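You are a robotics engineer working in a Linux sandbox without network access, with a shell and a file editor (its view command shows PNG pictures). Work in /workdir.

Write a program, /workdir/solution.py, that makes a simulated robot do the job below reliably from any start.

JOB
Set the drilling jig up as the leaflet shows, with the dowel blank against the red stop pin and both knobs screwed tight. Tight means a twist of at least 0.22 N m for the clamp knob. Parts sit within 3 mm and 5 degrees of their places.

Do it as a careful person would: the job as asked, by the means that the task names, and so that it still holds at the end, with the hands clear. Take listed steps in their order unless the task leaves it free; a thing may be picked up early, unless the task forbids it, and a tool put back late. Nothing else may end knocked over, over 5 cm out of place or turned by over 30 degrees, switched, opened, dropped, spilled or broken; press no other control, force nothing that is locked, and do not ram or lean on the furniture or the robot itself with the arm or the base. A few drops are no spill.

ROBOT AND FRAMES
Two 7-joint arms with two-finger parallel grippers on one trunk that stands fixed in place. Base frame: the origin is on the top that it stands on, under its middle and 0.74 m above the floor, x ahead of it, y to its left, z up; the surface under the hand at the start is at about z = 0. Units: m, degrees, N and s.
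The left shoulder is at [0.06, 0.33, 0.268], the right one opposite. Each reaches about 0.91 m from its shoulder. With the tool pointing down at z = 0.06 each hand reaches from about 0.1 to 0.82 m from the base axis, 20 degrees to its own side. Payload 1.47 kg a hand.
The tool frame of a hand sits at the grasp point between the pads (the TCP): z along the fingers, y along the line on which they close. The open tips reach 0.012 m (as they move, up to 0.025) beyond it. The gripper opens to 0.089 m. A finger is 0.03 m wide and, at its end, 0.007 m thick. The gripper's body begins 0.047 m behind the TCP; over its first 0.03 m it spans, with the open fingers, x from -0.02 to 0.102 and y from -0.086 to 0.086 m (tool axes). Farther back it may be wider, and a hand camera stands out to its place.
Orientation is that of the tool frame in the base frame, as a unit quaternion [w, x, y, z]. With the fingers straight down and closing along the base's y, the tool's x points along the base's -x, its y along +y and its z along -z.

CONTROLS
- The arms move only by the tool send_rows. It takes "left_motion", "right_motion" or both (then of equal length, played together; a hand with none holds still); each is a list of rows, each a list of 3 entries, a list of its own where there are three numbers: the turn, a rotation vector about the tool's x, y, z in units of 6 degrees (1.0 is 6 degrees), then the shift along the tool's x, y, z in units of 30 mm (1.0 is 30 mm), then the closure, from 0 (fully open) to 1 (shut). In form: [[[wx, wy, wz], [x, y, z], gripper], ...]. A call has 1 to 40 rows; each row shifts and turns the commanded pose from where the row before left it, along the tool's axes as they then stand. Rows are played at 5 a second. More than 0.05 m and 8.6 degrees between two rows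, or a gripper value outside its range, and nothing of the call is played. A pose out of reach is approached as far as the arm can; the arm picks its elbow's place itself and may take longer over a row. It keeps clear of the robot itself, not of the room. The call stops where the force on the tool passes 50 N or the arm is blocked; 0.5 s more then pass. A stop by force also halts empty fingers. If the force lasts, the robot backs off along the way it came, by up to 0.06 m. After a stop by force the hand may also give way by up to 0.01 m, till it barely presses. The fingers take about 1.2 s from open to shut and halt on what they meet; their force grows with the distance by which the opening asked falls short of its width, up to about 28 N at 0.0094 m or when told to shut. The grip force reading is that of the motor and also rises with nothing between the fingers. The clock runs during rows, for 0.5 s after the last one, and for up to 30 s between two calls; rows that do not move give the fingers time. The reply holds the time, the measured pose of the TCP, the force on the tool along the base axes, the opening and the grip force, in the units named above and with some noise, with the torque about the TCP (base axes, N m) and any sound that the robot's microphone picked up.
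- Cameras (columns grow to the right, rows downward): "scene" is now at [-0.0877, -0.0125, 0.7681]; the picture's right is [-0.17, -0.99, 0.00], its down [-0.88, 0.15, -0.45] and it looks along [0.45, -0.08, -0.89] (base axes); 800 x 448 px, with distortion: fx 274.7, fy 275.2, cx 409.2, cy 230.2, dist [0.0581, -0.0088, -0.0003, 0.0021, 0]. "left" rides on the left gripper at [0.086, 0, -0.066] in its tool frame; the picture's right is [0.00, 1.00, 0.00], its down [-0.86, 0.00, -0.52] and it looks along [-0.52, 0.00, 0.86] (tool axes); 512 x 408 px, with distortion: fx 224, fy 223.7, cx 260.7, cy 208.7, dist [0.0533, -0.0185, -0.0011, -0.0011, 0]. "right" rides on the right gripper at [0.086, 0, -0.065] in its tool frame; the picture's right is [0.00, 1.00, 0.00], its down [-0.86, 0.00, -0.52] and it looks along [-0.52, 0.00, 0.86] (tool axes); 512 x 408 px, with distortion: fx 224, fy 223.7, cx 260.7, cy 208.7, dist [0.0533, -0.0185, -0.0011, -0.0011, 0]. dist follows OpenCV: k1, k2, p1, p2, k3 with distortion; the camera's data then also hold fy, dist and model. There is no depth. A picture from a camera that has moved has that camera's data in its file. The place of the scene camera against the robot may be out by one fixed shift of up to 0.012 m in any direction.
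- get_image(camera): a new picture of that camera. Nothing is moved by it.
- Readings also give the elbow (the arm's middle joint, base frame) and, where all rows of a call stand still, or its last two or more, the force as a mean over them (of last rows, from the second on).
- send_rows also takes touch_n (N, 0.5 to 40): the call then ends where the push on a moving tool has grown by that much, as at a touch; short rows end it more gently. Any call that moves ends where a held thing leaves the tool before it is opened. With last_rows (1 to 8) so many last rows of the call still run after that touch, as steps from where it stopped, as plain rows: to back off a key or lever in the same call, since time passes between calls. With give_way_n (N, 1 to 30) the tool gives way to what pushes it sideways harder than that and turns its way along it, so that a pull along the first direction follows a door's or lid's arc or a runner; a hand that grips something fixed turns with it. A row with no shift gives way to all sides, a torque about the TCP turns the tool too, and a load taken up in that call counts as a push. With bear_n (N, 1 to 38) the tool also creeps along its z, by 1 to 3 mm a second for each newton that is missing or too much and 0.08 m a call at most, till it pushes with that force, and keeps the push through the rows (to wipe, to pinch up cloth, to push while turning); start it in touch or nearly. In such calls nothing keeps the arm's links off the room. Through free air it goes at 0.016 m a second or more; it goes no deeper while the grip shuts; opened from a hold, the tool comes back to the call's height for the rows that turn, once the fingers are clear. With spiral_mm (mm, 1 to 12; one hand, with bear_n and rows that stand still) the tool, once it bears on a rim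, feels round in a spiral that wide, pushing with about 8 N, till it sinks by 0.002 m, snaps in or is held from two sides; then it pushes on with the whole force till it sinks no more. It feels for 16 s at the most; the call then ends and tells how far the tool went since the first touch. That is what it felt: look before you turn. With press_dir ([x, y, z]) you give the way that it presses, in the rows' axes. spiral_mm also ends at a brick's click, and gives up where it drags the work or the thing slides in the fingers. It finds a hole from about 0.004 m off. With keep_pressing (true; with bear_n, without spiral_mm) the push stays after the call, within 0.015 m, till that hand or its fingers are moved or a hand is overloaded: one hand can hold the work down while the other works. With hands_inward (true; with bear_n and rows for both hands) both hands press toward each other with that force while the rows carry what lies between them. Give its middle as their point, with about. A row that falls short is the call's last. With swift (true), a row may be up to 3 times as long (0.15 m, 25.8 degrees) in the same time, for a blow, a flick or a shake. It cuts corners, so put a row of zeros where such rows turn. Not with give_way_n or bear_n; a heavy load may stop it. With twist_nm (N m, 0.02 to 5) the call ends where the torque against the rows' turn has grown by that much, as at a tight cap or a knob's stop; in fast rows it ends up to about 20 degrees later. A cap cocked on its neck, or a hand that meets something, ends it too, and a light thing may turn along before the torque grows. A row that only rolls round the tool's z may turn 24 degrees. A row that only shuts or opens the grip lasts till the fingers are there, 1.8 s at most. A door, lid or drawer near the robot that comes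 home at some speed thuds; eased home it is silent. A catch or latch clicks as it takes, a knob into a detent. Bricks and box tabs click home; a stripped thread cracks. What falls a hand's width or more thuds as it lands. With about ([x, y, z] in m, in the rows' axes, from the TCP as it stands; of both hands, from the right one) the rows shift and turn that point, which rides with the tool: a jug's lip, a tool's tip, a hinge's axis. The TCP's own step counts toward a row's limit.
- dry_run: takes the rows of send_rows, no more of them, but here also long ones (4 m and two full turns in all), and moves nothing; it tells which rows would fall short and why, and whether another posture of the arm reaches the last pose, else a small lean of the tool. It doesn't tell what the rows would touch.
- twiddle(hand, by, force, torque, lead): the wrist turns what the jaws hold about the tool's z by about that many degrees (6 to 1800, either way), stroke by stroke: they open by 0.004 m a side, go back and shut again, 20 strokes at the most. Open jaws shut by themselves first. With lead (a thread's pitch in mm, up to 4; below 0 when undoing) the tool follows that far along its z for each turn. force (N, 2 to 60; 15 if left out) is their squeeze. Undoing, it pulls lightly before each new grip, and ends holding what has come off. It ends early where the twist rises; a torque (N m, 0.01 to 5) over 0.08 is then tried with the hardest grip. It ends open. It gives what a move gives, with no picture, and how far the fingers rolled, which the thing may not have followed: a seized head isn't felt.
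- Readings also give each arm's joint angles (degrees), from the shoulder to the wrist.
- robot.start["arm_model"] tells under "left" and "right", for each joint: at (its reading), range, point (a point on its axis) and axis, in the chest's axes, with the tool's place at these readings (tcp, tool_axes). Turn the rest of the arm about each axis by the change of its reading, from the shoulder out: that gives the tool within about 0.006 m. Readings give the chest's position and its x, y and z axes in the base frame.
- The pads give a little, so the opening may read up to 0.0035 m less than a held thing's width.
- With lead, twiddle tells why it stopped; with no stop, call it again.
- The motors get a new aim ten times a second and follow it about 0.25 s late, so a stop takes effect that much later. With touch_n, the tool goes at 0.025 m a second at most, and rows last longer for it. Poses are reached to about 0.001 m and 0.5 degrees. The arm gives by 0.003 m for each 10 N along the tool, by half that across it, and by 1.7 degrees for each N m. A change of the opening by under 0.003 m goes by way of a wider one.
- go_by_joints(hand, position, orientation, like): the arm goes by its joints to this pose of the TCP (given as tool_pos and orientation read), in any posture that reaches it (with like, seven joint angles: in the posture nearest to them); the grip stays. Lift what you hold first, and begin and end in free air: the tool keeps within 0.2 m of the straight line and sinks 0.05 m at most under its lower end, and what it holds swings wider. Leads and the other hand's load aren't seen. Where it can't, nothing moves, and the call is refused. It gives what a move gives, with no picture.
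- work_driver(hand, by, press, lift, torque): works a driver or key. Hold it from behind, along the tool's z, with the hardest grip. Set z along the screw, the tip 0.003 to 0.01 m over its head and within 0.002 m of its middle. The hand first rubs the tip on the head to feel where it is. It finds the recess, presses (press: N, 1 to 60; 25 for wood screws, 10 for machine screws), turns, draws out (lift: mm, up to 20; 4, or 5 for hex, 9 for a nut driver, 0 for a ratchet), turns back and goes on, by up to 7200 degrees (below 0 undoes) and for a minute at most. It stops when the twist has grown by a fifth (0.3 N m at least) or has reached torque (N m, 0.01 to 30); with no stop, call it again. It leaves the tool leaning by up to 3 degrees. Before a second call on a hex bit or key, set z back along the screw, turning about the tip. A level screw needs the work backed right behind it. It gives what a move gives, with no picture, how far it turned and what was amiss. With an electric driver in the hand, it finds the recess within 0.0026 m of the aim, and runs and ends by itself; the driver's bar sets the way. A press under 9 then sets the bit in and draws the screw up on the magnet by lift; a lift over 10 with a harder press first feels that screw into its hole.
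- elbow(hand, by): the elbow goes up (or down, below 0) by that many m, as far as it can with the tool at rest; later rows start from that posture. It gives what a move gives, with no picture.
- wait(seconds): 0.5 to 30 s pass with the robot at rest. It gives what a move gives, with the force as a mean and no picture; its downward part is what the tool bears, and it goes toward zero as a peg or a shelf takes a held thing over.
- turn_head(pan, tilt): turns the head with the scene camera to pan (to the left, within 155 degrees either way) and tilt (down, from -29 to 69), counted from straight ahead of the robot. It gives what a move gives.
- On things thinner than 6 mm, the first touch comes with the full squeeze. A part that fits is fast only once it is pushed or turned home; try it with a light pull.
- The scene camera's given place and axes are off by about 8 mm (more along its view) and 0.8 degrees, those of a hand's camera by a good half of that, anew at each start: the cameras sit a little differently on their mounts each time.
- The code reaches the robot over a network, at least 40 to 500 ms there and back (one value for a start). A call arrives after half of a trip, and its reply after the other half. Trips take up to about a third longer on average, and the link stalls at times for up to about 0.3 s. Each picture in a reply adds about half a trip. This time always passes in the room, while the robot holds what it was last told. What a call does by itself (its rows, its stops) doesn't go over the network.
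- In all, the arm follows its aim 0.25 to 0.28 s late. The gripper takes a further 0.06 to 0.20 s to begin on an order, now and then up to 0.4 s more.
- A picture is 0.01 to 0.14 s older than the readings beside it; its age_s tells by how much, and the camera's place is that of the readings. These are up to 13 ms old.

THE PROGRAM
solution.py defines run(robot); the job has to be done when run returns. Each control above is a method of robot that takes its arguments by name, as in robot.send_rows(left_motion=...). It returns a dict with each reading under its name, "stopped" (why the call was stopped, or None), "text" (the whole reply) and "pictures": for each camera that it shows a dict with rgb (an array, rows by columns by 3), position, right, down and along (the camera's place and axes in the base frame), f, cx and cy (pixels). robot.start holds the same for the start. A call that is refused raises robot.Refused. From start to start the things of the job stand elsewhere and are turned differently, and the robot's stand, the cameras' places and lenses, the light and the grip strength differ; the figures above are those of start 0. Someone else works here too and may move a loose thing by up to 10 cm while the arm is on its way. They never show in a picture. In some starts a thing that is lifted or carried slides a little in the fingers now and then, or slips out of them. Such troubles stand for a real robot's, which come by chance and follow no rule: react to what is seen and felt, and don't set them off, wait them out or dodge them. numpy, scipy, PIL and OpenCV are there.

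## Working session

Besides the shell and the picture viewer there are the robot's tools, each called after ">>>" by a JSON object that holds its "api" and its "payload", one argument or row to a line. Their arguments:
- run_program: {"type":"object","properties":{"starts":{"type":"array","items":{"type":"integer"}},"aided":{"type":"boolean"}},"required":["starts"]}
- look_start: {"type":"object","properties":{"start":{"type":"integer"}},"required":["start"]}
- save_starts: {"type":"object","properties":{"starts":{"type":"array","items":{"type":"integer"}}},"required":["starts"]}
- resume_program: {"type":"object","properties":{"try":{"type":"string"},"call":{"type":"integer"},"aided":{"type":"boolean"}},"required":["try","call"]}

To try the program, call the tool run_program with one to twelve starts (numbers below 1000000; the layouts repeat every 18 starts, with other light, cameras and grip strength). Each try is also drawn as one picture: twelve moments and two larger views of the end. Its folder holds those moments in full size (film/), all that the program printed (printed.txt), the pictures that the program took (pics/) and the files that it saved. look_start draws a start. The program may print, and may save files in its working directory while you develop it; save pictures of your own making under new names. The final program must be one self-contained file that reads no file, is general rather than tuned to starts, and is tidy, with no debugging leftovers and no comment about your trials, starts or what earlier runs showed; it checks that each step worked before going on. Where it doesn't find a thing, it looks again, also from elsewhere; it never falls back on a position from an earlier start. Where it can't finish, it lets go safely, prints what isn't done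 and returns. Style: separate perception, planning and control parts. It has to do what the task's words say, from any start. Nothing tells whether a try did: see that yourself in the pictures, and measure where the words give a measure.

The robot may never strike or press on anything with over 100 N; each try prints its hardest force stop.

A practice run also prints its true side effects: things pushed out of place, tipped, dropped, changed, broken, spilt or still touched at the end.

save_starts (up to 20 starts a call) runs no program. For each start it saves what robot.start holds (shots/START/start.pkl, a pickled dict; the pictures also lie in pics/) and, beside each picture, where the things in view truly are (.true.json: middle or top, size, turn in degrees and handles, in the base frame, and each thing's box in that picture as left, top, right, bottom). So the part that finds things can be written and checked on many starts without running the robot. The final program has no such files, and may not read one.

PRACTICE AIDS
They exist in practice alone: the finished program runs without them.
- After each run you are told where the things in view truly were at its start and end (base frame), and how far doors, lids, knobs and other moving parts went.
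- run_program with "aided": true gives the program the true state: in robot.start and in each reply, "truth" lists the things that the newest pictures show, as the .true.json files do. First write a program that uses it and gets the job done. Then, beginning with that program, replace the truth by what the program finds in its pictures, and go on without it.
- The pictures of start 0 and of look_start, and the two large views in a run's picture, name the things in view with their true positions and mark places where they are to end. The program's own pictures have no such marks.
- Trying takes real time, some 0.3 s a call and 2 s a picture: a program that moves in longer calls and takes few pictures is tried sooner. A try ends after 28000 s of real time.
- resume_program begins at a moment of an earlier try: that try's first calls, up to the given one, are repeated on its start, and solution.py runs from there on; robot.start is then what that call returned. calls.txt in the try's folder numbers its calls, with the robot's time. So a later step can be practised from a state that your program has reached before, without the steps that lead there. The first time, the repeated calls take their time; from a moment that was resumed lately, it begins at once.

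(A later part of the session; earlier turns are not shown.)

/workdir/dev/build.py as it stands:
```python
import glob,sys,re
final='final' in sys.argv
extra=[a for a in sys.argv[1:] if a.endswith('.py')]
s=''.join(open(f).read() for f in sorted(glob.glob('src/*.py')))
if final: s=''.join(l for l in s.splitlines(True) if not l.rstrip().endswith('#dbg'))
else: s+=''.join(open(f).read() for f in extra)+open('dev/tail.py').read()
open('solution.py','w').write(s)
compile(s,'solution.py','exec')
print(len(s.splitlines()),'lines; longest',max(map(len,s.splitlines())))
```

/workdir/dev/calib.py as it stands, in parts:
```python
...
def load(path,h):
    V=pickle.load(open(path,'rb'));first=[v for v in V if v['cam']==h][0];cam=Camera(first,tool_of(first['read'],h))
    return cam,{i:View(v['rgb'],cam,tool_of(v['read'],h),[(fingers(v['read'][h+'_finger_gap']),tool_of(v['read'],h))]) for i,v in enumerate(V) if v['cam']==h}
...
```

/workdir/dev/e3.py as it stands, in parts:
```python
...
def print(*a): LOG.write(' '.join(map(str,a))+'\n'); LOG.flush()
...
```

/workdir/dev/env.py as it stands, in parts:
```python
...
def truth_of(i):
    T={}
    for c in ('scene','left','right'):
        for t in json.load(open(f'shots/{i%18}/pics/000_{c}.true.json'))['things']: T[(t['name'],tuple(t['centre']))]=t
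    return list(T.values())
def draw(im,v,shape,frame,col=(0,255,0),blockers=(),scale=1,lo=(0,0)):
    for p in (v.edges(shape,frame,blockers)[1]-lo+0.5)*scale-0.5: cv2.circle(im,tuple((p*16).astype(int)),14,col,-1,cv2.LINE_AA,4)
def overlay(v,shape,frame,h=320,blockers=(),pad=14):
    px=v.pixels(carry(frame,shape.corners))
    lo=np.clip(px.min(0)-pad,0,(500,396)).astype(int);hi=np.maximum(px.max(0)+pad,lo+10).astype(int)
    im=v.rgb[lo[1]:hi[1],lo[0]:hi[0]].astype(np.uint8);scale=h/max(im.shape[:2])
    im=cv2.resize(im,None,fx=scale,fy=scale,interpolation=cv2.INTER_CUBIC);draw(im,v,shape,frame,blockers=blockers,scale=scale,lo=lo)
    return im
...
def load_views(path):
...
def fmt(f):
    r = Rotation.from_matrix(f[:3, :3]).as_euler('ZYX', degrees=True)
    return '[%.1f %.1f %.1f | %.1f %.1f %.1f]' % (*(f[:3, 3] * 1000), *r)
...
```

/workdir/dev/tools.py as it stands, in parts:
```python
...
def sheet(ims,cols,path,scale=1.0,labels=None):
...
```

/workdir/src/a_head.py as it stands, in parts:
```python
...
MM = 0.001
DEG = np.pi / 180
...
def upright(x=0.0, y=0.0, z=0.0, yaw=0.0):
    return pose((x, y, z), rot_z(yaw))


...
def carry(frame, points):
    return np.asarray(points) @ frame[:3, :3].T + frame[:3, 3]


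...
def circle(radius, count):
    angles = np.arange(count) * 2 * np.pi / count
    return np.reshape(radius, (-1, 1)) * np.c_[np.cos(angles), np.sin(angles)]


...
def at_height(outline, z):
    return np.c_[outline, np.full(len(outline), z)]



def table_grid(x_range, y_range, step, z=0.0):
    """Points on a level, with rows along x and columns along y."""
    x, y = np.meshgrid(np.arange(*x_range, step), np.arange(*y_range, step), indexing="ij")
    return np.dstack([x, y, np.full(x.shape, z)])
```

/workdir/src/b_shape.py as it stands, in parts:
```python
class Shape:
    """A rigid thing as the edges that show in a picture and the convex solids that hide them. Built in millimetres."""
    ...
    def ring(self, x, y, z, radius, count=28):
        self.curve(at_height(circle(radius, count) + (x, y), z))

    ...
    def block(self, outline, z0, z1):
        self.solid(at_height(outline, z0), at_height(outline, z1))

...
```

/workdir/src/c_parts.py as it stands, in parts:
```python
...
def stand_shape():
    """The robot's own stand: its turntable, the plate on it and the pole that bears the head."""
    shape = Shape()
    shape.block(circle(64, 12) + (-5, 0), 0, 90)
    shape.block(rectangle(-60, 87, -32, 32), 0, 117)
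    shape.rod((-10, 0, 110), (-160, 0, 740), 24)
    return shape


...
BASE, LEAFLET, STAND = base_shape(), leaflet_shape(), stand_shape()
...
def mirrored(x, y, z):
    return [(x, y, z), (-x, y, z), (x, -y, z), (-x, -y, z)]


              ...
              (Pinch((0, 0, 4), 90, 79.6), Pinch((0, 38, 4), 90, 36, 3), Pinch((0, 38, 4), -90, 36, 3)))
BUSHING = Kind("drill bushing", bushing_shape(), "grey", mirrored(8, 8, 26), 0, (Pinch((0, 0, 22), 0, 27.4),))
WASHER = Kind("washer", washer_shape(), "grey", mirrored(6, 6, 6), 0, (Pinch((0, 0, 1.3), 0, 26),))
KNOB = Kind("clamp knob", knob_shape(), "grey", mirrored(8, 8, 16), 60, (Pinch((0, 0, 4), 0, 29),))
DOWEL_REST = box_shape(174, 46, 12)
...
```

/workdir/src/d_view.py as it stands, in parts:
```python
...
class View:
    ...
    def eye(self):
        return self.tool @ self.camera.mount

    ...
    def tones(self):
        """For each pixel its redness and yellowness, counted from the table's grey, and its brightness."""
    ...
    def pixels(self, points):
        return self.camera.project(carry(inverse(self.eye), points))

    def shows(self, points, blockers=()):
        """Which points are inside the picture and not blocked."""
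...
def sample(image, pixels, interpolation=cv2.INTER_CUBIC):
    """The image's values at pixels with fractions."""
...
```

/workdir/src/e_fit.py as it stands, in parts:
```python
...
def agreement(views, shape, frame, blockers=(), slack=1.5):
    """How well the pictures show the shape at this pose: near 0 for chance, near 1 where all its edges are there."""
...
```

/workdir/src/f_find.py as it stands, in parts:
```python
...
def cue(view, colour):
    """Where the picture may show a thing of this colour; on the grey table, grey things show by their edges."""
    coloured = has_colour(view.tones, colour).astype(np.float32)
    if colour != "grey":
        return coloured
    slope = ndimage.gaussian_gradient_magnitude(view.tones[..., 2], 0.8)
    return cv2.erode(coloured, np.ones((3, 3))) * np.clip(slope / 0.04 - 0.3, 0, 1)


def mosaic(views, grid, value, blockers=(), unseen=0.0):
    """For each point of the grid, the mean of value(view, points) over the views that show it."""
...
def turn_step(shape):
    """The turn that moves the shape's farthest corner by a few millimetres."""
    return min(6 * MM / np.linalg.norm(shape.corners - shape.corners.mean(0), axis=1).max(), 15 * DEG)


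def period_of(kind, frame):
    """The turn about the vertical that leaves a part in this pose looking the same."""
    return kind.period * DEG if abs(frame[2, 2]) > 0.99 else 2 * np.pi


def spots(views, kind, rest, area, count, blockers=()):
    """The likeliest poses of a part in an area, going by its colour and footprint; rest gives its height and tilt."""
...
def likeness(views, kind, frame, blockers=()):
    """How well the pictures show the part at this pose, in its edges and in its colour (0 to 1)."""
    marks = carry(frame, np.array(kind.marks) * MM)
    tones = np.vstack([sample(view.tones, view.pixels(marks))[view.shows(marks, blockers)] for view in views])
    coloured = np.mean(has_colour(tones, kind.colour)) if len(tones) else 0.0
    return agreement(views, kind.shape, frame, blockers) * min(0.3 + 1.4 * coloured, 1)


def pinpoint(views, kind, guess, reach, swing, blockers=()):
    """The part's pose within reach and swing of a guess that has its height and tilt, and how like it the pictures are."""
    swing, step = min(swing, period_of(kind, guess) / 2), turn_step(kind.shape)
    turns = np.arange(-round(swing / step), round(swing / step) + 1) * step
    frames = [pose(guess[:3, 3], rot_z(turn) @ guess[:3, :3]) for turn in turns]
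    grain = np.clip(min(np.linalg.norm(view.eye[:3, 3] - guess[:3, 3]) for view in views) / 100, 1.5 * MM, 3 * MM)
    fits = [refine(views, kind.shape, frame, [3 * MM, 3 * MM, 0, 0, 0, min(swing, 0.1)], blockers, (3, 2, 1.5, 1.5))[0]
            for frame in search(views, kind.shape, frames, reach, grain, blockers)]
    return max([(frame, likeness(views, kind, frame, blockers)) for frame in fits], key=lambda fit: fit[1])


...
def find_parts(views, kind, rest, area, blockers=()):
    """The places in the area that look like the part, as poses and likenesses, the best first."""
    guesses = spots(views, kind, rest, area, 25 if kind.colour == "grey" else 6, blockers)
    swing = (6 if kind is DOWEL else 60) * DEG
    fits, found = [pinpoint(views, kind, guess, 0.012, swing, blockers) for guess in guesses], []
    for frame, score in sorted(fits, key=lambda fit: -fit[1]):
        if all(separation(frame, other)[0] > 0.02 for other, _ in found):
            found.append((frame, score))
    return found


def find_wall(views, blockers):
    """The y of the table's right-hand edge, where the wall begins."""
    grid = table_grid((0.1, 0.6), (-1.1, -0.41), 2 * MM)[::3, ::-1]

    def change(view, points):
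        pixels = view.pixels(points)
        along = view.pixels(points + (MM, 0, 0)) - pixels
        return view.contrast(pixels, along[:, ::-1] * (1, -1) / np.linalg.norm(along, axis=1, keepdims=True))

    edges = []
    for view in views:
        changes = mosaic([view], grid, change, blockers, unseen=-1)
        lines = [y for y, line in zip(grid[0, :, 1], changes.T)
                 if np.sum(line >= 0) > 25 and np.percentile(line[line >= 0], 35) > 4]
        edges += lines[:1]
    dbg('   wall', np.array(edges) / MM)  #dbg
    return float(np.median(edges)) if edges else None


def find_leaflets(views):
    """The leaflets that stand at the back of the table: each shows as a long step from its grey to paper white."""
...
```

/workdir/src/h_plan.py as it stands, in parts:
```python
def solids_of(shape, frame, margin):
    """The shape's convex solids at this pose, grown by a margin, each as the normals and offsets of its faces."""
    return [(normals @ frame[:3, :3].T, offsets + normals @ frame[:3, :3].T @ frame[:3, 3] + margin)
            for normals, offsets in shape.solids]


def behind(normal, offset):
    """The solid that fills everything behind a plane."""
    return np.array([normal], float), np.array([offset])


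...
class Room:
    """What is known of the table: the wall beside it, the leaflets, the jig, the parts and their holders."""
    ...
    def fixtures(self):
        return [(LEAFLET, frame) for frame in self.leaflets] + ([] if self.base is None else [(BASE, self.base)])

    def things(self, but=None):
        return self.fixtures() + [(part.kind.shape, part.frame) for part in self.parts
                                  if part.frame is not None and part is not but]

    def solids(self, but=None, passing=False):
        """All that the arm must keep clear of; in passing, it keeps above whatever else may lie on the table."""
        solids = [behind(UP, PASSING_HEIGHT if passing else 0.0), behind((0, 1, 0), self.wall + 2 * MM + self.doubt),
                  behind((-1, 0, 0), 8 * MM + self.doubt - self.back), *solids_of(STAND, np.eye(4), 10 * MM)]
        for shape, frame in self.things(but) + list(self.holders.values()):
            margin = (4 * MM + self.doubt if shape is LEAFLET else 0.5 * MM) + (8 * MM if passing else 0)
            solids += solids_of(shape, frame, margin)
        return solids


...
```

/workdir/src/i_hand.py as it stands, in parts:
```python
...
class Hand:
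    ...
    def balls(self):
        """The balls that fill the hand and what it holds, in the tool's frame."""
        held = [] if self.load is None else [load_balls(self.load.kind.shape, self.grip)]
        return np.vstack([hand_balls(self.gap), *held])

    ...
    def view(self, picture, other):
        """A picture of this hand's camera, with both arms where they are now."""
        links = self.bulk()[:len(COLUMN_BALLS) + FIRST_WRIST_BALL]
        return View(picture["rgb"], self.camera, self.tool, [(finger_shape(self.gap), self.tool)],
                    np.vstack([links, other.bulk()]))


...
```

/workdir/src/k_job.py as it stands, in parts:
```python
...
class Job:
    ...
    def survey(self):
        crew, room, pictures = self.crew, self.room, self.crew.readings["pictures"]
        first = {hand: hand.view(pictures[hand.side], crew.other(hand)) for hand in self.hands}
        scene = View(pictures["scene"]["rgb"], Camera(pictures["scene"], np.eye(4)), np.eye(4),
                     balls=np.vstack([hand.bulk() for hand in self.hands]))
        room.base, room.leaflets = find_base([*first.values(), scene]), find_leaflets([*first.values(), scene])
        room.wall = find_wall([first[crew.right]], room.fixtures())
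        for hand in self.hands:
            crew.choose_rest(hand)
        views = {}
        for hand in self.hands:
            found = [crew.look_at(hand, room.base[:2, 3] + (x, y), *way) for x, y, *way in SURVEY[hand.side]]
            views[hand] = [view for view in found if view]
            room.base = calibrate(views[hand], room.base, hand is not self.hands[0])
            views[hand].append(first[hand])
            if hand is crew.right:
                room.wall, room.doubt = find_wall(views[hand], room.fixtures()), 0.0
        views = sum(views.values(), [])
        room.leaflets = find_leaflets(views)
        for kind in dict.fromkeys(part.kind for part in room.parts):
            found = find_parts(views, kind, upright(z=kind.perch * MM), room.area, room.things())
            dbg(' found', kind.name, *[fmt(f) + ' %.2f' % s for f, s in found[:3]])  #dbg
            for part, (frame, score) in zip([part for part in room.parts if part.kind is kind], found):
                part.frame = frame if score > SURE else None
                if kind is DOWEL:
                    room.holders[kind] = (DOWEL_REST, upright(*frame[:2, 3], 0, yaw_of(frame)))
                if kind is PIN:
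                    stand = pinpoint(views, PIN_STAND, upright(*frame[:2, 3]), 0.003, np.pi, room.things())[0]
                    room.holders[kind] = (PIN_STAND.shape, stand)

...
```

```bash
cd /workdir && cat > tmp/t3.py <<'EOF'
exec(open('dev/env.py').read())
cal=pickle.load(open('tmp/cal5.pkl','rb'))
s=7
H,V,C=load_views(f'runs/005_start{s}')
b,H['right'].camera.mount,H['left'].camera.mount=cal[s]
views=V['right']+V['left']
ims=[]
for t in truth_of(s):
    if t['name']=='clamp knob':
        f=upright(*t['centre'][:2],0,t['yaw']*DEG)
        vs=sorted([v for v in views if v.shows(f[None,:3,3])[0]],key=lambda v:np.linalg.norm(v.eye[:3,3]-f[:3,3]))
        print([round(np.linalg.norm(v.eye[:3,3]-f[:3,3]),2) for v in vs],[round(agreement([v],KNOB.shape,f),2) for v in vs],likeness(views,KNOB,f))
        for v in vs[:3]:
            ims.append(overlay(v,KNOB.shape,f,h=260))
            e=Shape();e.hulls=KNOB.shape.hulls
            ims.append(overlay(v,e,f,h=260))
sheet(ims,6,'tmp/a.png')
EOF
python3 tmp/t3.py
```

```text
[np.float64(0.36), np.float64(0.37), np.float64(0.37), np.float64(0.38), np.float64(0.41), np.float64(0.47), np.float64(0.49), np.float64(0.56), np.float64(0.58)] [0.64, 0.7, 0.17, 0.72, 0.76, 0.7, 0.62, 0.57, 0.66] 0.6641312402789105
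[np.float64(0.33), np.float64(0.33), np.float64(0.34), np.float64(0.37), np.float64(0.38), np.float64(0.43), np.float64(0.44), np.float64(0.47), np.float64(0.49), np.float64(0.54), np.float64(0.57)] [0.66, 0.65, 0.6, 0.69, 0.73, 0.61, 0.74, 0.62, 0.66, 0.58, 0.64] 0.6554272956675987
```

View /workdir/tmp/a.png

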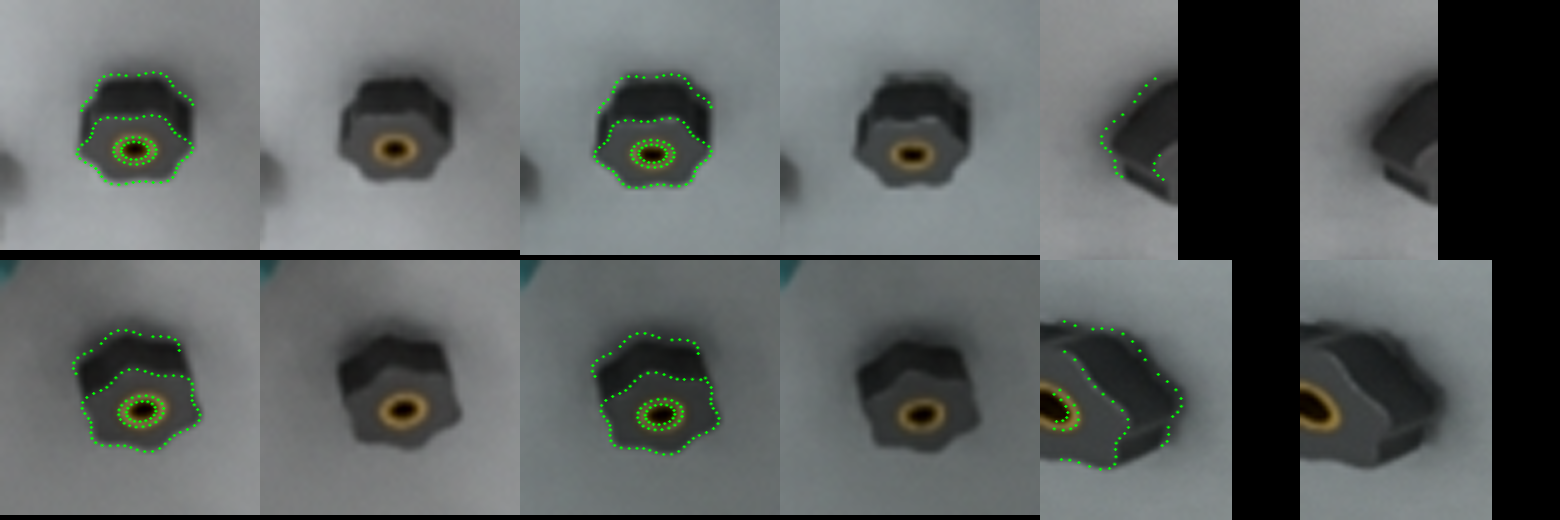

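```bash
cd /workdir && cat > tmp/t3.py <<'EOF'
exec(open('dev/env.py').read())
cal=pickle.load(open('tmp/cal5.pkl','rb'))
s=7
H,V,C=load_views(f'runs/005_start{s}')
b,H['right'].camera.mount,H['left'].camera.mount=cal[s]
views=V['right']+V['left']
room=Room();room.base=b;room.leaflets=find_leaflets(views);room.wall=find_wall(V['right'],room.fixtures())
G=spots(views,KNOB,np.eye(4),room.area,25,room.things())
for g in G: print(fmt(g), '%s %.2f'%(lambda r:(fmt(r[0]),r[1]))(pinpoint(views,KNOB,g,0.012,60*DEG,room.things())))
grid=table_grid(*room.area,3*MM,0.016)
cues={v:cue(v,'grey') for v in views}
share=mosaic(views,grid,lambda v,p:sample(cues[v],v.pixels(p)),room.things())
lum=mosaic(views,grid,lambda v,p:sample(v.tones[...,2],v.pixels(p)),room.things())
cv2.imwrite('tmp/a.png',cv2.resize(np.vstack([share[::-1,::-1]*400,(lum[::-1,::-1]-3)*100]).clip(0,255).astype(np.uint8),None,fx=2.5,fy=2.5))
EOF
python3 tmp/t3.py
```

```text
   leaflets ['[522.0 552.0 ', '[522.0 -132.0'] [np.float64(0.86), np.float64(0.78)]
   wall [-576. -578. -574. -576. -578. -578.]
[213.0 -304.0 0.0 | 45.0 0.0 0.0] [210.7 -304.4 -0.0 | 30.7 -0.0 -0.0] 0.24
[150.0 -439.0 0.0 | 0.0 0.0 0.0] [150.8 -436.1 -0.0 | -14.5 -0.0 -0.0] 0.22
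[192.0 -238.0 0.0 | 45.0 0.0 0.0] [188.9 -238.4 -0.0 | 60.7 0.0 0.0] 0.24
[15.0 293.0 0.0 | 45.0 0.0 0.0] [3.4 302.3 0.0 | 75.4 0.0 -0.0] 0.04
[570.0 -433.0 0.0 | 45.0 0.0 0.0] [571.2 -429.9 -0.0 | 50.3 0.0 0.0] 0.23
[225.0 -403.0 0.0 | 15.0 0.0 0.0] [220.6 -413.5 -0.0 | -0.3 -0.0 -0.0] 0.21
[69.0 -7.0 0.0 | 30.0 0.0 0.0] [63.5 -12.6 0.0 | 45.4 -0.0 0.0] 0.13
[105.0 -373.0 0.0 | 30.0 0.0 0.0] [93.2 -371.8 -0.0 | 28.7 -0.0 -0.0] 0.14
[81.0 -382.0 0.0 | 45.0 0.0 0.0] [76.2 -369.3 -0.0 | 15.1 0.0 0.0] 0.14
[321.0 -379.0 0.0 | 15.0 0.0 0.0] [318.6 -389.3 -0.0 | 27.7 0.0 -0.0] 0.25
[165.0 -418.0 0.0 | 0.0 0.0 0.0] [154.4 -432.5 -0.0 | -18.9 -0.0 0.0] 0.21
[30.0 278.0 0.0 | 15.0 0.0 0.0] [41.3 287.2 -0.0 | 16.7 -0.0 -0.0] 0.09
[78.0 -25.0 0.0 | 15.0 0.0 0.0] [67.0 -12.8 -0.0 | 29.8 -0.0 0.0] 0.12
[543.0 314.0 0.0 | 0.0 0.0 0.0] [554.7 300.7 -0.0 | -0.6 0.0 0.0] 0.09
[576.0 317.0 0.0 | 45.0 0.0 0.0] [582.4 322.4 0.0 | 61.0 0.0 0.0] 0.16
[36.0 -52.0 0.0 | 45.0 0.0 0.0] [25.0 -40.5 -0.0 | 41.3 0.0 0.0] 0.08
[99.0 272.0 0.0 | 30.0 0.0 0.0] [105.7 283.7 -0.0 | 13.0 0.0 -0.0] 0.18
[126.0 -334.0 0.0 | 30.0 0.0 0.0] [117.3 -323.0 -0.0 | 12.9 -0.0 -0.0] 0.14
[90.0 290.0 0.0 | 45.0 0.0 0.0] [93.2 285.6 -0.0 | 31.0 -0.0 0.0] 0.21
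[690.0 305.0 0.0 | 45.0 0.0 0.0] [682.2 308.3 -0.0 | 30.3 -0.0 -0.0] 0.22
[54.0 -388.0 0.0 | 45.0 0.0 0.0] [62.1 -378.5 -0.0 | 74.0 0.0 -0.0] 0.08
[66.0 14.0 0.0 | 30.0 0.0 0.0] [55.5 0.5 -0.0 | 17.0 0.0 0.0] 0.08
[27.0 -283.0 0.0 | 45.0 0.0 0.0] [39.7 -278.6 -0.0 | 15.2 -0.0 -0.0] 0.10
[3.0 41.0 0.0 | 30.0 0.0 0.0] [15.1 35.2 -0.0 | 62.3 0.0 0.0] 0.10
[117.0 -355.0 0.0 | 0.0 0.0 0.0] [120.3 -343.5 -0.0 | 13.9 0.0 0.0] 0.12
```

View /workdir/tmp/a.png

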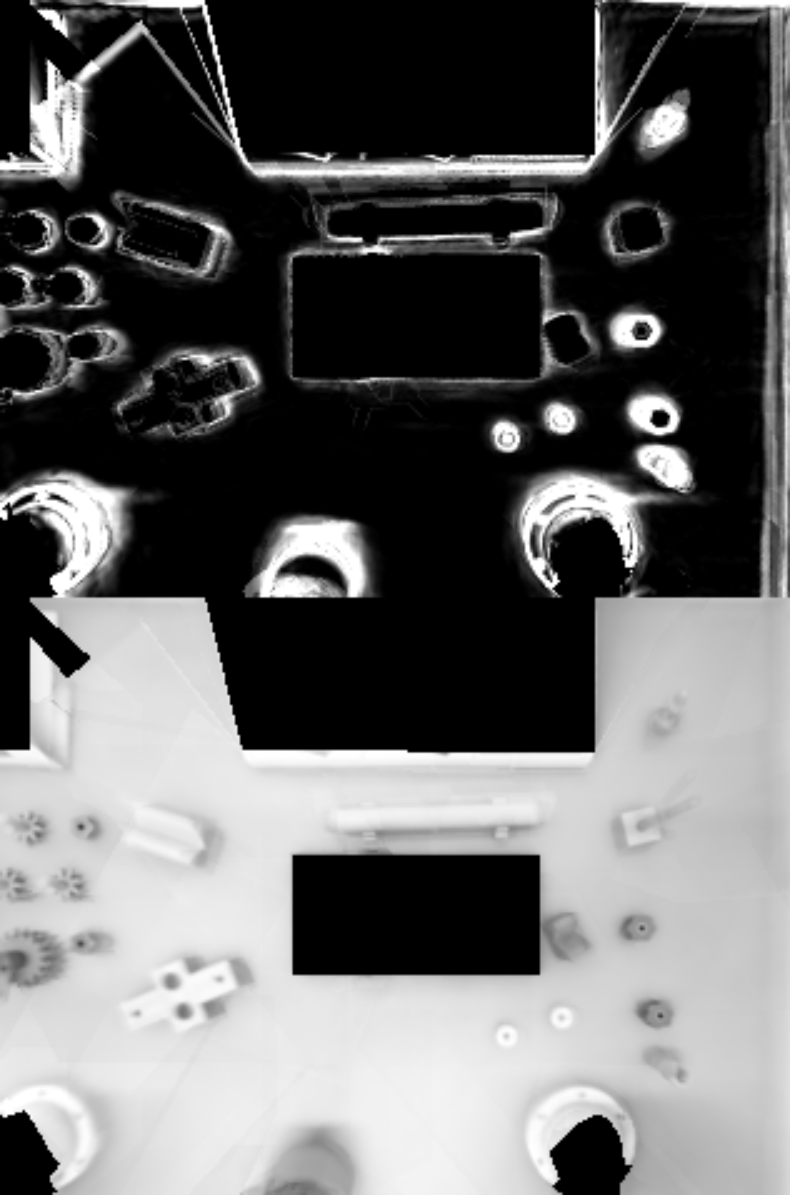

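```bash
cd /workdir && cat > tmp/t3.py <<'EOF'
exec(open('dev/env.py').read())
cal=pickle.load(open('tmp/cal5.pkl','rb'))
for s in cal:
  H,V,C=load_views(f'runs/005_start{s}')
  b,H['right'].camera.mount,H['left'].camera.mount=cal[s]
  views=V['right']+V['left']
  for t in truth_of(s):
    if t['name']=='clamp knob':
        f=upright(*t['centre'][:2],0,t['yaw']*DEG)
        m=carry(f,at_height(circle(4.5,8),17.6)*MM)
        T=np.vstack([sample(v.tones,v.pixels(m))[v.shows(m)] for v in views])
        print(s,len(T),np.percentile(T[:,0],[5,25,50,75,95]),np.percentile(T[:,1],[5,25,50,75,95]))
EOF
python3 tmp/t3.py
```

```text
12 104 [0.009 0.142 0.183 0.217 0.276] [0.108 0.301 0.425 0.543 0.724]
12 64 [0.138 0.156 0.175 0.197 0.219] [0.272 0.313 0.396 0.498 0.584]
13 72 [0.016 0.129 0.143 0.161 0.195] [0.179 0.305 0.349 0.402 0.529]
13 40 [0.077 0.112 0.131 0.146 0.181] [0.134 0.182 0.285 0.339 0.434]
2 48 [0.08  0.103 0.143 0.168 0.183] [0.189 0.312 0.387 0.433 0.489]
2 72 [0.048 0.095 0.136 0.171 0.193] [0.18  0.262 0.353 0.416 0.508]
7 64 [0.077 0.148 0.178 0.194 0.199] [0.272 0.36  0.408 0.466 0.51 ]
7 83 [0.031 0.083 0.173 0.195 0.23 ] [0.076 0.314 0.384 0.479 0.606]
5 56 [0.108 0.133 0.141 0.158 0.18 ] [0.207 0.335 0.398 0.458 0.571]
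5 64 [0.01  0.086 0.129 0.167 0.225] [0.247 0.306 0.381 0.456 0.577]
15 48 [0.089 0.163 0.18  0.21  0.291] [0.277 0.333 0.384 0.441 0.631]
15 80 [0.026 0.075 0.208 0.246 0.307] [0.114 0.253 0.457 0.572 0.866]
```

```bash
cd /workdir && python3 - <<'EOF'
import re
p='src/f_find.py';s=open(p).read()
s=s.replace("""    slope = ndimage.gaussian_gradient_magnitude(view.tones[..., 2], 0.8)
    return cv2.erode(coloured, np.ones((3, 3))) * np.clip(slope / 0.04 - 0.3, 0, 1)""",
"""    slope = ndimage.gaussian_gradient_magnitude(view.tones[..., 2], 0.8)
    inserts_filled = cv2.erode(cv2.dilate(coloured, np.ones((11, 11))), np.ones((13, 13)))
    return inserts_filled * np.clip(slope / 0.04 - 0.3, 0, 1)""")
open(p,'w').write(s)
p='src/c_parts.py';s=open(p).read()
s=s.replace('"grey", mirrored(8, 8, 26)','"grey", mirrored(6, 6, 18)').replace('"grey", mirrored(8, 8, 16)','"grey", mirrored(8, 8, 11)')
open(p,'w').write(s)
EOF
cat > tmp/t3.py <<'EOF'
exec(open('dev/env.py').read())
dbg=lambda*a:None
cal=pickle.load(open('tmp/cal5.pkl','rb'))
KN={'drill bushing':BUSHING,'thick washer':WASHER,'clamp knob':KNOB}
for s in cal:
  H,V,C=load_views(f'runs/005_start{s}')
  b,H['right'].camera.mount,H['left'].camera.mount=cal[s]
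  views=V['right']+V['left']
  room=Room();room.base=b;room.leaflets=find_leaflets(views);room.wall=find_wall(V['right'],room.fixtures())
  for n,k in KN.items():
    t0=time.time();G=spots(views,k,np.eye(4),room.area,25,room.things());o=[]
    for t in truth_of(s):
      if t['name']==n:
        d=[np.abs(g[:2,3]-t['centre'][:2]).max() for g in G];i=int(np.argmin(d));f,sc=pinpoint(views,k,G[i],0.012,60*DEG,room.things())
        o.append('rank %d off %.0f -> %.1f %.2f'%(i,d[i]/MM,np.linalg.norm(f[:2,3]-t['centre'][:2])/MM,sc))
    print(s,n,o,round(time.time()-t0,1))
EOF
python3 tmp/t3.py
```

```text
12 drill bushing ['rank 1 off 7 -> 0.4 0.70', 'rank 22 off 5 -> 0.1 0.72'] 2.8
12 thick washer ['rank 6 off 4 -> 0.4 0.90', 'rank 4 off 8 -> 0.5 0.88'] 2.6
12 clamp knob ['rank 9 off 12 -> 0.4 0.67', 'rank 10 off 11 -> 0.3 0.61'] 2.8
13 drill bushing ['rank 4 off 6 -> 0.2 0.64', 'rank 1 off 4 -> 0.4 0.61'] 2.0
13 thick washer ['rank 17 off 96 -> 110.7 0.13', 'rank 19 off 188 -> 264.4 0.17'] 1.6
13 clamp knob ['rank 6 off 128 -> 174.4 0.22', 'rank 21 off 259 -> 367.8 0.18'] 1.9
2 drill bushing ['rank 3 off 5 -> 0.2 0.59'] 2.2
2 thick washer ['rank 2 off 9 -> 0.6 0.88', 'rank 1 off 3 -> 0.4 0.92'] 2.4
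2 clamp knob ['rank 3 off 9 -> 0.5 0.64', 'rank 6 off 12 -> 1.1 0.62'] 2.5
7 drill bushing ['rank 4 off 5 -> 0.9 0.55', 'rank 1 off 9 -> 0.5 0.61'] 2.5
7 thick washer ['rank 1 off 0 -> 0.7 0.89', 'rank 3 off 2 -> 0.6 0.89'] 2.5
7 clamp knob ['rank 5 off 11 -> 0.5 0.66', 'rank 3 off 12 -> 0.6 0.67'] 2.9
5 drill bushing ['rank 2 off 8 -> 0.4 0.68', 'rank 24 off 8 -> 0.7 0.52'] 2.6
5 thick washer ['rank 3 off 1 -> 0.2 0.89', 'rank 0 off 1 -> 0.5 0.88'] 2.2
5 clamp knob ['rank 10 off 12 -> 0.4 0.64', 'rank 11 off 11 -> 0.8 0.64'] 2.2
15 drill bushing ['rank 2 off 3 -> 0.4 0.68', 'rank 0 off 3 -> 1.0 0.63'] 2.6
15 thick washer ['rank 0 off 1 -> 0.8 0.87', 'rank 2 off 0 -> 0.8 0.91'] 2.3
15 clamp knob ['rank 5 off 12 -> 0.7 0.69', 'rank 16 off 8 -> 0.4 0.72'] 2.5
```

```bash
cd /workdir && cat > tmp/t4.py <<'EOF'
exec(open('dev/env.py').read())
KN=['grooved backer','tail cradle','stop pin','dowel blank','guide bridge','drill bushing','thick washer','clamp knob']
for s in range(18):
    T=truth_of(s)
    L=[t for t in T if t['name']=='drilling jig leaflet']
    print(s,L[0]['centre'][:2] if L else None,' '.join('%s(%d,%d)'%(t['name'].split()[-1][:4],t['centre'][0]*1000,t['centre'][1]*1000) for n in KN for t in T if t['name']==n))
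print(sorted({t['name'] for s in range(18) for t in truth_of(s)}))
EOF
python3 tmp/t4.py
```

```text
0 [0.606, -0.083] back(433,155) crad(166,-227) pin(374,-290) blan(460,-82) brid(202,164) bush(274,-253) bush(287,-358) wash(373,-420) wash(110,-220) knob(459,-424) knob(470,-332)
1 [0.611, -0.015] back(356,239) crad(539,-382) pin(359,-236) blan(470,-27) brid(181,-78) bush(67,-172) bush(260,-325) wash(234,-226) wash(432,-188) knob(445,-335) knob(444,-249)
2 [0.614, -0.058] back(443,137) crad(209,-143) pin(456,-231) blan(460,-64) brid(503,246) bush(548,-344) wash(132,-181) wash(348,-319) knob(425,-355) knob(331,-394)
3 [0.61, -0.135] back(390,154) crad(209,-140) pin(459,-390) blan(450,-148) brid(211,161) bush(329,-360) bush(138,-150) wash(488,-472) wash(209,-265) knob(303,-494) knob(583,-486)
4 [0.613, -0.035] back(169,9) crad(197,-139) pin(382,-221) blan(455,-64) brid(275,238) bush(569,-293) bush(179,-220) wash(310,-237) wash(230,-393) knob(391,-426) knob(504,-309)
5 [0.617, -0.132] back(416,160) pin(459,-268) blan(467,-40) brid(236,143) bush(231,-290) bush(519,-456) wash(226,-143) wash(225,-381) knob(369,-436) knob(324,-350)
6 [0.617, -0.032] back(447,202) crad(464,-418) pin(368,-315) blan(471,-10) brid(243,235) bush(229,54) bush(263,-231) wash(469,-210) wash(261,-293) knob(361,-216) knob(587,-299)
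7 [0.617, -0.132] back(430,168) crad(308,-311) pin(441,-401) blan(450,-153) brid(239,151) bush(566,-428) bush(154,-430) wash(207,-310) wash(184,-242) knob(214,-422) knob(318,-400)
8 [0.617, -0.132] back(397,109) crad(177,-403) pin(451,-383) blan(448,-153) brid(127,-114) bush(224,-219) bush(270,-525) wash(190,-346) wash(164,-222) knob(346,-519) knob(419,-448)
9 [0.617, -0.032] back(440,242) crad(195,-189) pin(466,-269) blan(465,13) brid(127,132) bush(180,-52) bush(201,11) wash(163,-270) wash(233,-73) knob(261,-220) knob(340,-422)
10 [0.617, -0.032] back(409,256) crad(227,-232) pin(456,-286) blan(468,-2) brid(188,193) bush(199,44) bush(387,-263) wash(330,-275) wash(214,-87) knob(446,-423) knob(520,-380)
11 [0.617, -0.032] back(436,205) crad(200,-13) pin(359,-265) blan(467,-10) brid(284,210) bush(289,-226) bush(210,-196) wash(184,-105) wash(488,-217) knob(315,-358) knob(549,-338)
12 [0.567, -0.032] back(346,218) crad(141,-230) pin(406,-231) blan(421,-49) brid(186,214) bush(334,-333) bush(224,-354) wash(196,-103) wash(148,28) knob(304,-235) knob(369,-399)
13 None back(436,-32) crad(272,-690) pin(356,-564) blan(356,-341) brid(146,-52) bush(108,-476) bush(106,-229) wash(46,-584) wash(365,-657) knob(214,-616) knob(382,-723)
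14 [0.613, -0.028] back(414,172) crad(229,-134) pin(478,-189) blan(465,-18) brid(172,103) bush(302,-238) bush(176,-17) wash(128,-18) wash(487,-354) knob(406,-267) knob(472,-281)
15 [0.617, -0.082] back(521,225) crad(524,-416) pin(475,-281) blan(464,-93) brid(386,196) bush(189,0) bush(196,-147) wash(182,-204) wash(312,-294) knob(238,-381) knob(395,-289)
16 [0.614, -0.023] back(508,271) crad(140,-158) pin(445,-217) blan(471,-23) brid(141,85) bush(315,-279) bush(221,-109) wash(160,-245) wash(241,-374) knob(362,-230) knob(432,-283)
17 [0.617, -0.132] back(546,141) crad(320,-402) pin(469,-341) blan(478,-83) brid(206,125) bush(232,-216) bush(418,-517) wash(376,-343) wash(456,-246) knob(512,-458)
['clamp knob', 'dowel blank', 'drill bushing', 'drilling jig leaflet', 'grooved backer', 'guide bridge', 'pin stand', 'single dowel rest', 'small gear', 'stop pin', 'tail cradle', 'thick washer', 'thumb nut']
```

```bash
cd /workdir && cat > tmp/t3.py <<'EOF'
exec(open('dev/env.py').read())
cal=pickle.load(open('tmp/cal5.pkl','rb'))
s=13
H,V,C=load_views(f'runs/005_start{s}')
b,H['right'].camera.mount,H['left'].camera.mount=cal[s]
views=V['right']+V['left']
room=Room();room.base=b;room.leaflets=find_leaflets(views);room.wall=find_wall(V['right'],room.fixtures())
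print(room.area)
sheet([v.rgb.astype(np.uint8) for v in V['right']],4,'tmp/a.png',0.7)
EOF
python3 tmp/t3.py
```

```text
   leaflets ['[422.0 356.0 ', '[414.0 -336.0'] [np.float64(0.79), np.float64(0.78)]
   wall [-454. -776. -486. -488. -776. -478. -496.]
((0.0, np.float64(0.6094250126326295)), (-0.48799999999999955, np.float64(0.17013123699526372)))
```

View /workdir/tmp/a.png

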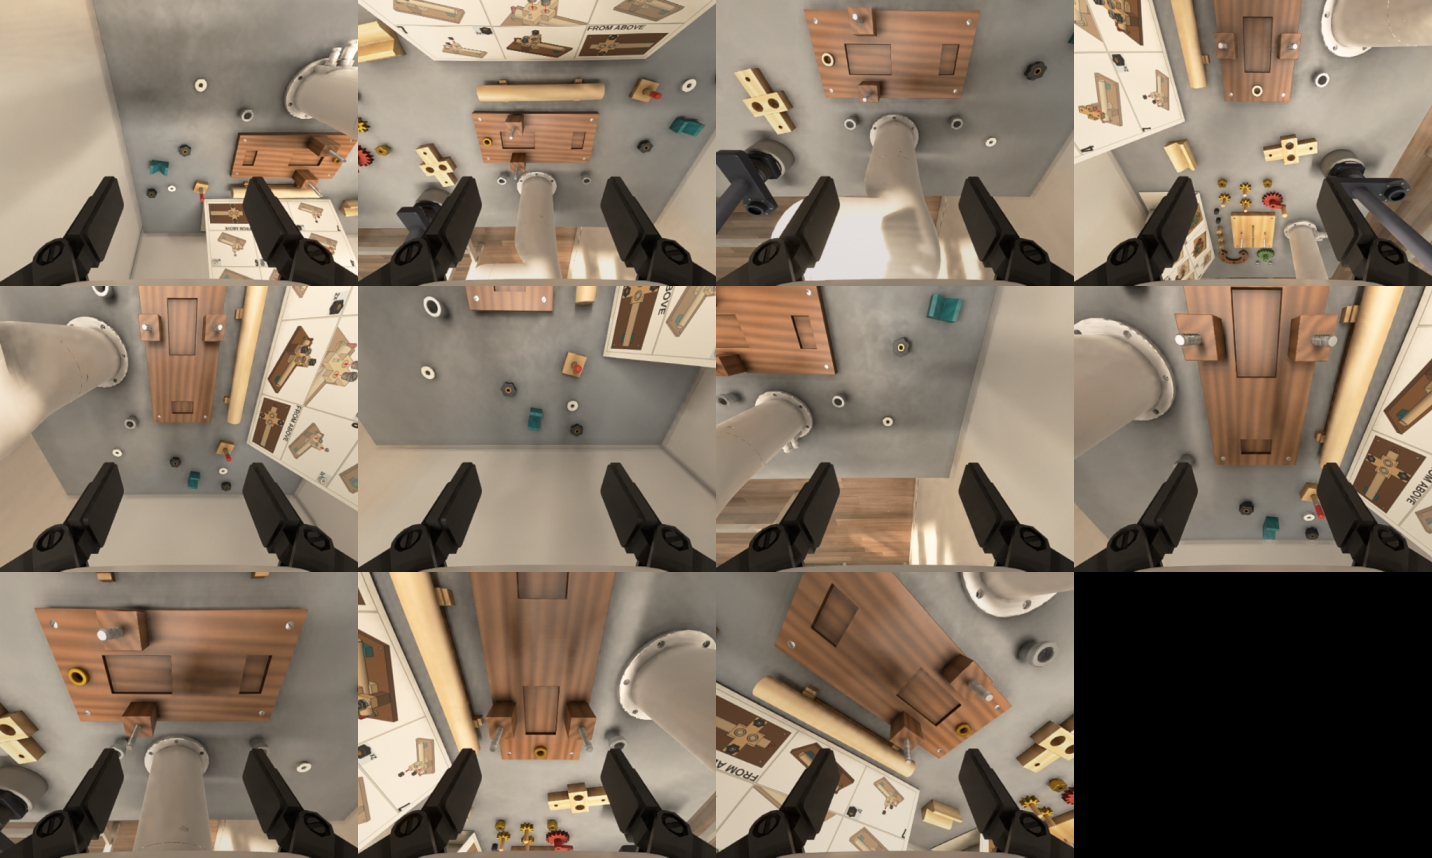

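```bash
cd /workdir && python3 - <<'EOF'
p='src/f_find.py';s=open(p).read()
s=s.replace('''def find_wall(views, blockers):
    """The y of the table's right-hand edge, where the wall begins."""
    grid = table_grid((0.1, 0.6), (-1.1, -0.41), 2 * MM)[::3, ::-1]
''','''def find_wall(views, base, blockers):
    """The y of the table's edge to the right of the jig and its leaflet, where the wall begins."""
    grid = table_grid((0.1, 0.6), (-1.1, min(base[1, 3] - 0.26, -0.42)), 2 * MM)[::3, ::-1]
''')
s=s.replace('''    swing, step = min(swing, period_of(kind, guess) / 2), turn_step(kind.shape)
''','''    views = nearest_views(views, carry(guess, np.array(kind.marks) * MM), blockers)
    if not views:
        return guess, 0.0
    swing, step = min(swing, period_of(kind, guess) / 2), turn_step(kind.shape)
''')
s=s.replace('''def pinpoint(''','''def nearest_views(views, points, blockers):
    """The few views that show the points best."""
    merits = {view: view.shows(points, blockers).mean() / np.linalg.norm(view.eye[:3, 3] - points.mean(0))
              for view in views}
    return sorted((view for view in views if merits[view] > 0), key=merits.get)[-4:]


def pinpoint(''')
s=s.replace('''25 if kind.colour == "grey" else 6''','''36 if kind.colour == "grey" else 8''')
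s=s.replace('''pinpoint(views, kind, guess, 0.012, swing, blockers) for guess in guesses''','''pinpoint(views, kind, guess, 0.015, swing, blockers) for guess in guesses''')
s=s.replace('''    return max([(frame, likeness(views, kind, frame, blockers)) for frame in fits], key=lambda fit: fit[1])''','''    fits = [(frame, likeness(views, kind, frame, blockers)) for frame in fits]
    return max(fits, key=lambda fit: fit[1], default=(guess, 0.0))''')
open(p,'w').write(s)
p='src/k_job.py';s=open(p).read()
s=s.replace("find_wall([first[crew.right]], room","find_wall([first[crew.right]], room.base, room").replace("find_wall(views[hand], room","find_wall(views[hand], room.base, room")
open(p,'w').write(s)
p='src/c_parts.py';s=open(p).read()
s=s.replace('''its turntable, the plate on it and the pole that bears the head."""
    shape = Shape()
''','''its turntable, the plate on it, the pole that bears the head, and the arms' flanges."""
    shape = Shape()
    for y in (330, -330):
        shape.block(circle(74, 16) + (60, y), 0, 12)
''')
open(p,'w').write(s)
EOF
cat > tmp/t3.py <<'EOF'
exec(open('dev/env.py').read())
cal=pickle.load(open('tmp/cal5.pkl','rb'))
s=13
H,V,C=load_views(f'runs/005_start{s}')
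b,H['right'].camera.mount,H['left'].camera.mount=cal[s]
ims=[]
for v in V['right'][1:5]+V['right'][7:9]:
    im=v.rgb.astype(np.uint8);e=Shape();e.ring(60,-330,0,74,60);e.ring(60,-330,12,74,60);v.balls=v.balls[:0];draw(im,v,e,np.eye(4));ims.append(im)
sheet(ims,3,'tmp/a.png',1)
EOF
python3 tmp/t3.py
```

```text
(no output)
```

View /workdir/tmp/a.png

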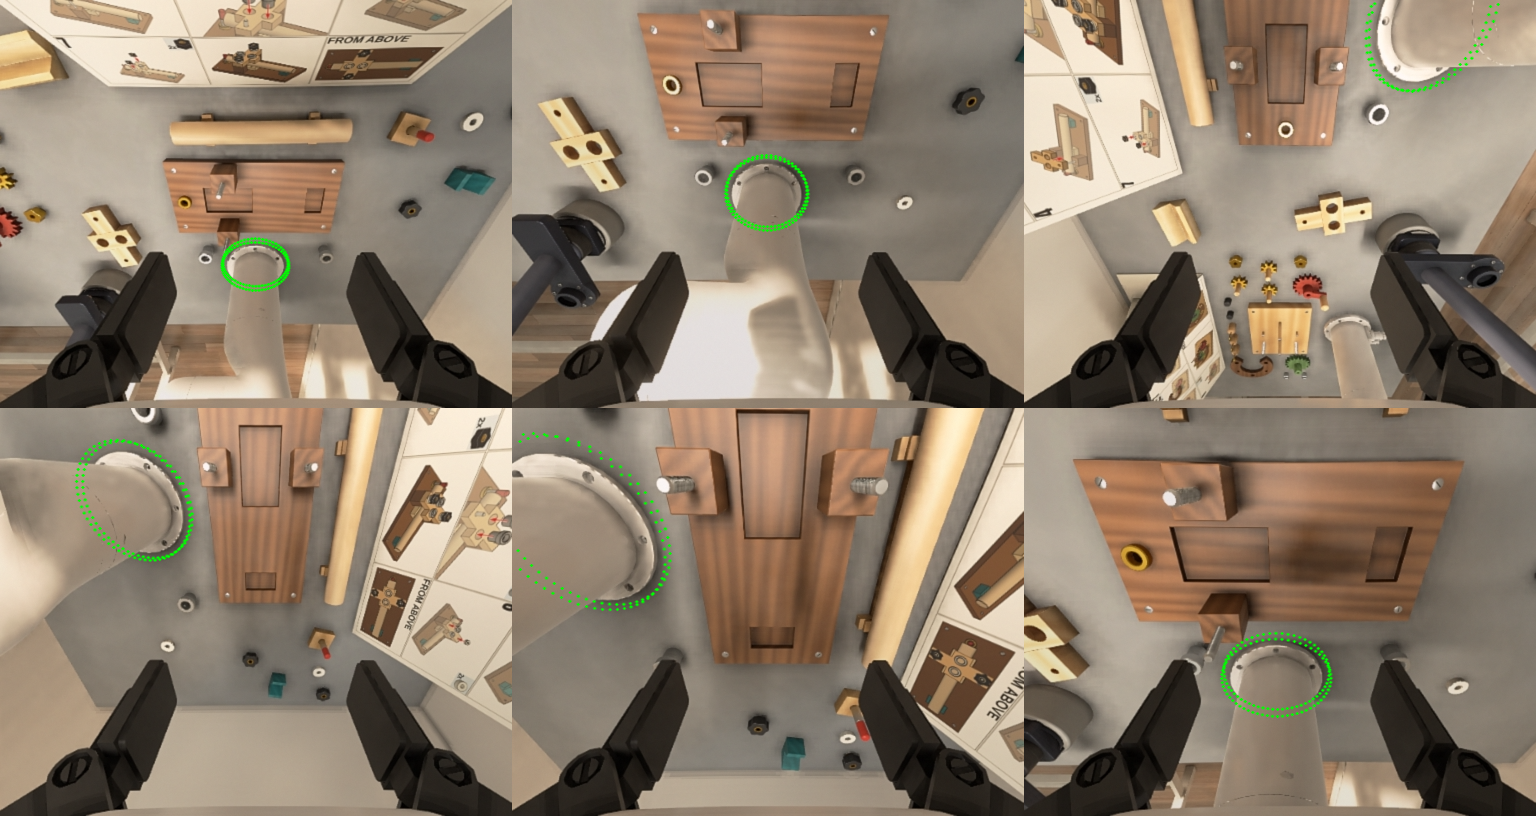

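```bash
cd /workdir && sed -i 's/circle(74, 16) + (60, y), 0, 12)/circle(65, 16) + (60, y), 0, 10)/' src/c_parts.py && python3 - <<'EOF'
p='src/h_plan.py';s=open(p).read()
s=s.replace('''        return [(LEAFLET, frame) for frame in self.leaflets] + ([] if self.base is None else [(BASE, self.base)])''','''        return [(STAND, np.eye(4)), (BASE, self.base)] + [(LEAFLET, frame) for frame in self.leaflets]''')
s=s.replace('''behind((-1, 0, 0), 8 * MM + self.doubt - self.back), *solids_of(STAND, np.eye(4), 10 * MM)]''','''behind((-1, 0, 0), 8 * MM + self.doubt - self.back)]''')
s=s.replace('''            margin = (4 * MM + self.doubt if shape is LEAFLET else 0.5 * MM) + (8 * MM if passing else 0)
            solids += solids_of(shape, frame, margin)''','''            margin = {LEAFLET: 4 * MM + self.doubt, STAND: 7 * MM}.get(shape, 0.5 * MM)
            solids += solids_of(shape, frame, margin + (8 * MM if passing else 0))''')
open(p,'w').write(s)
EOF
python3 dev/build.py
```

```text
1537 lines; longest 268
```

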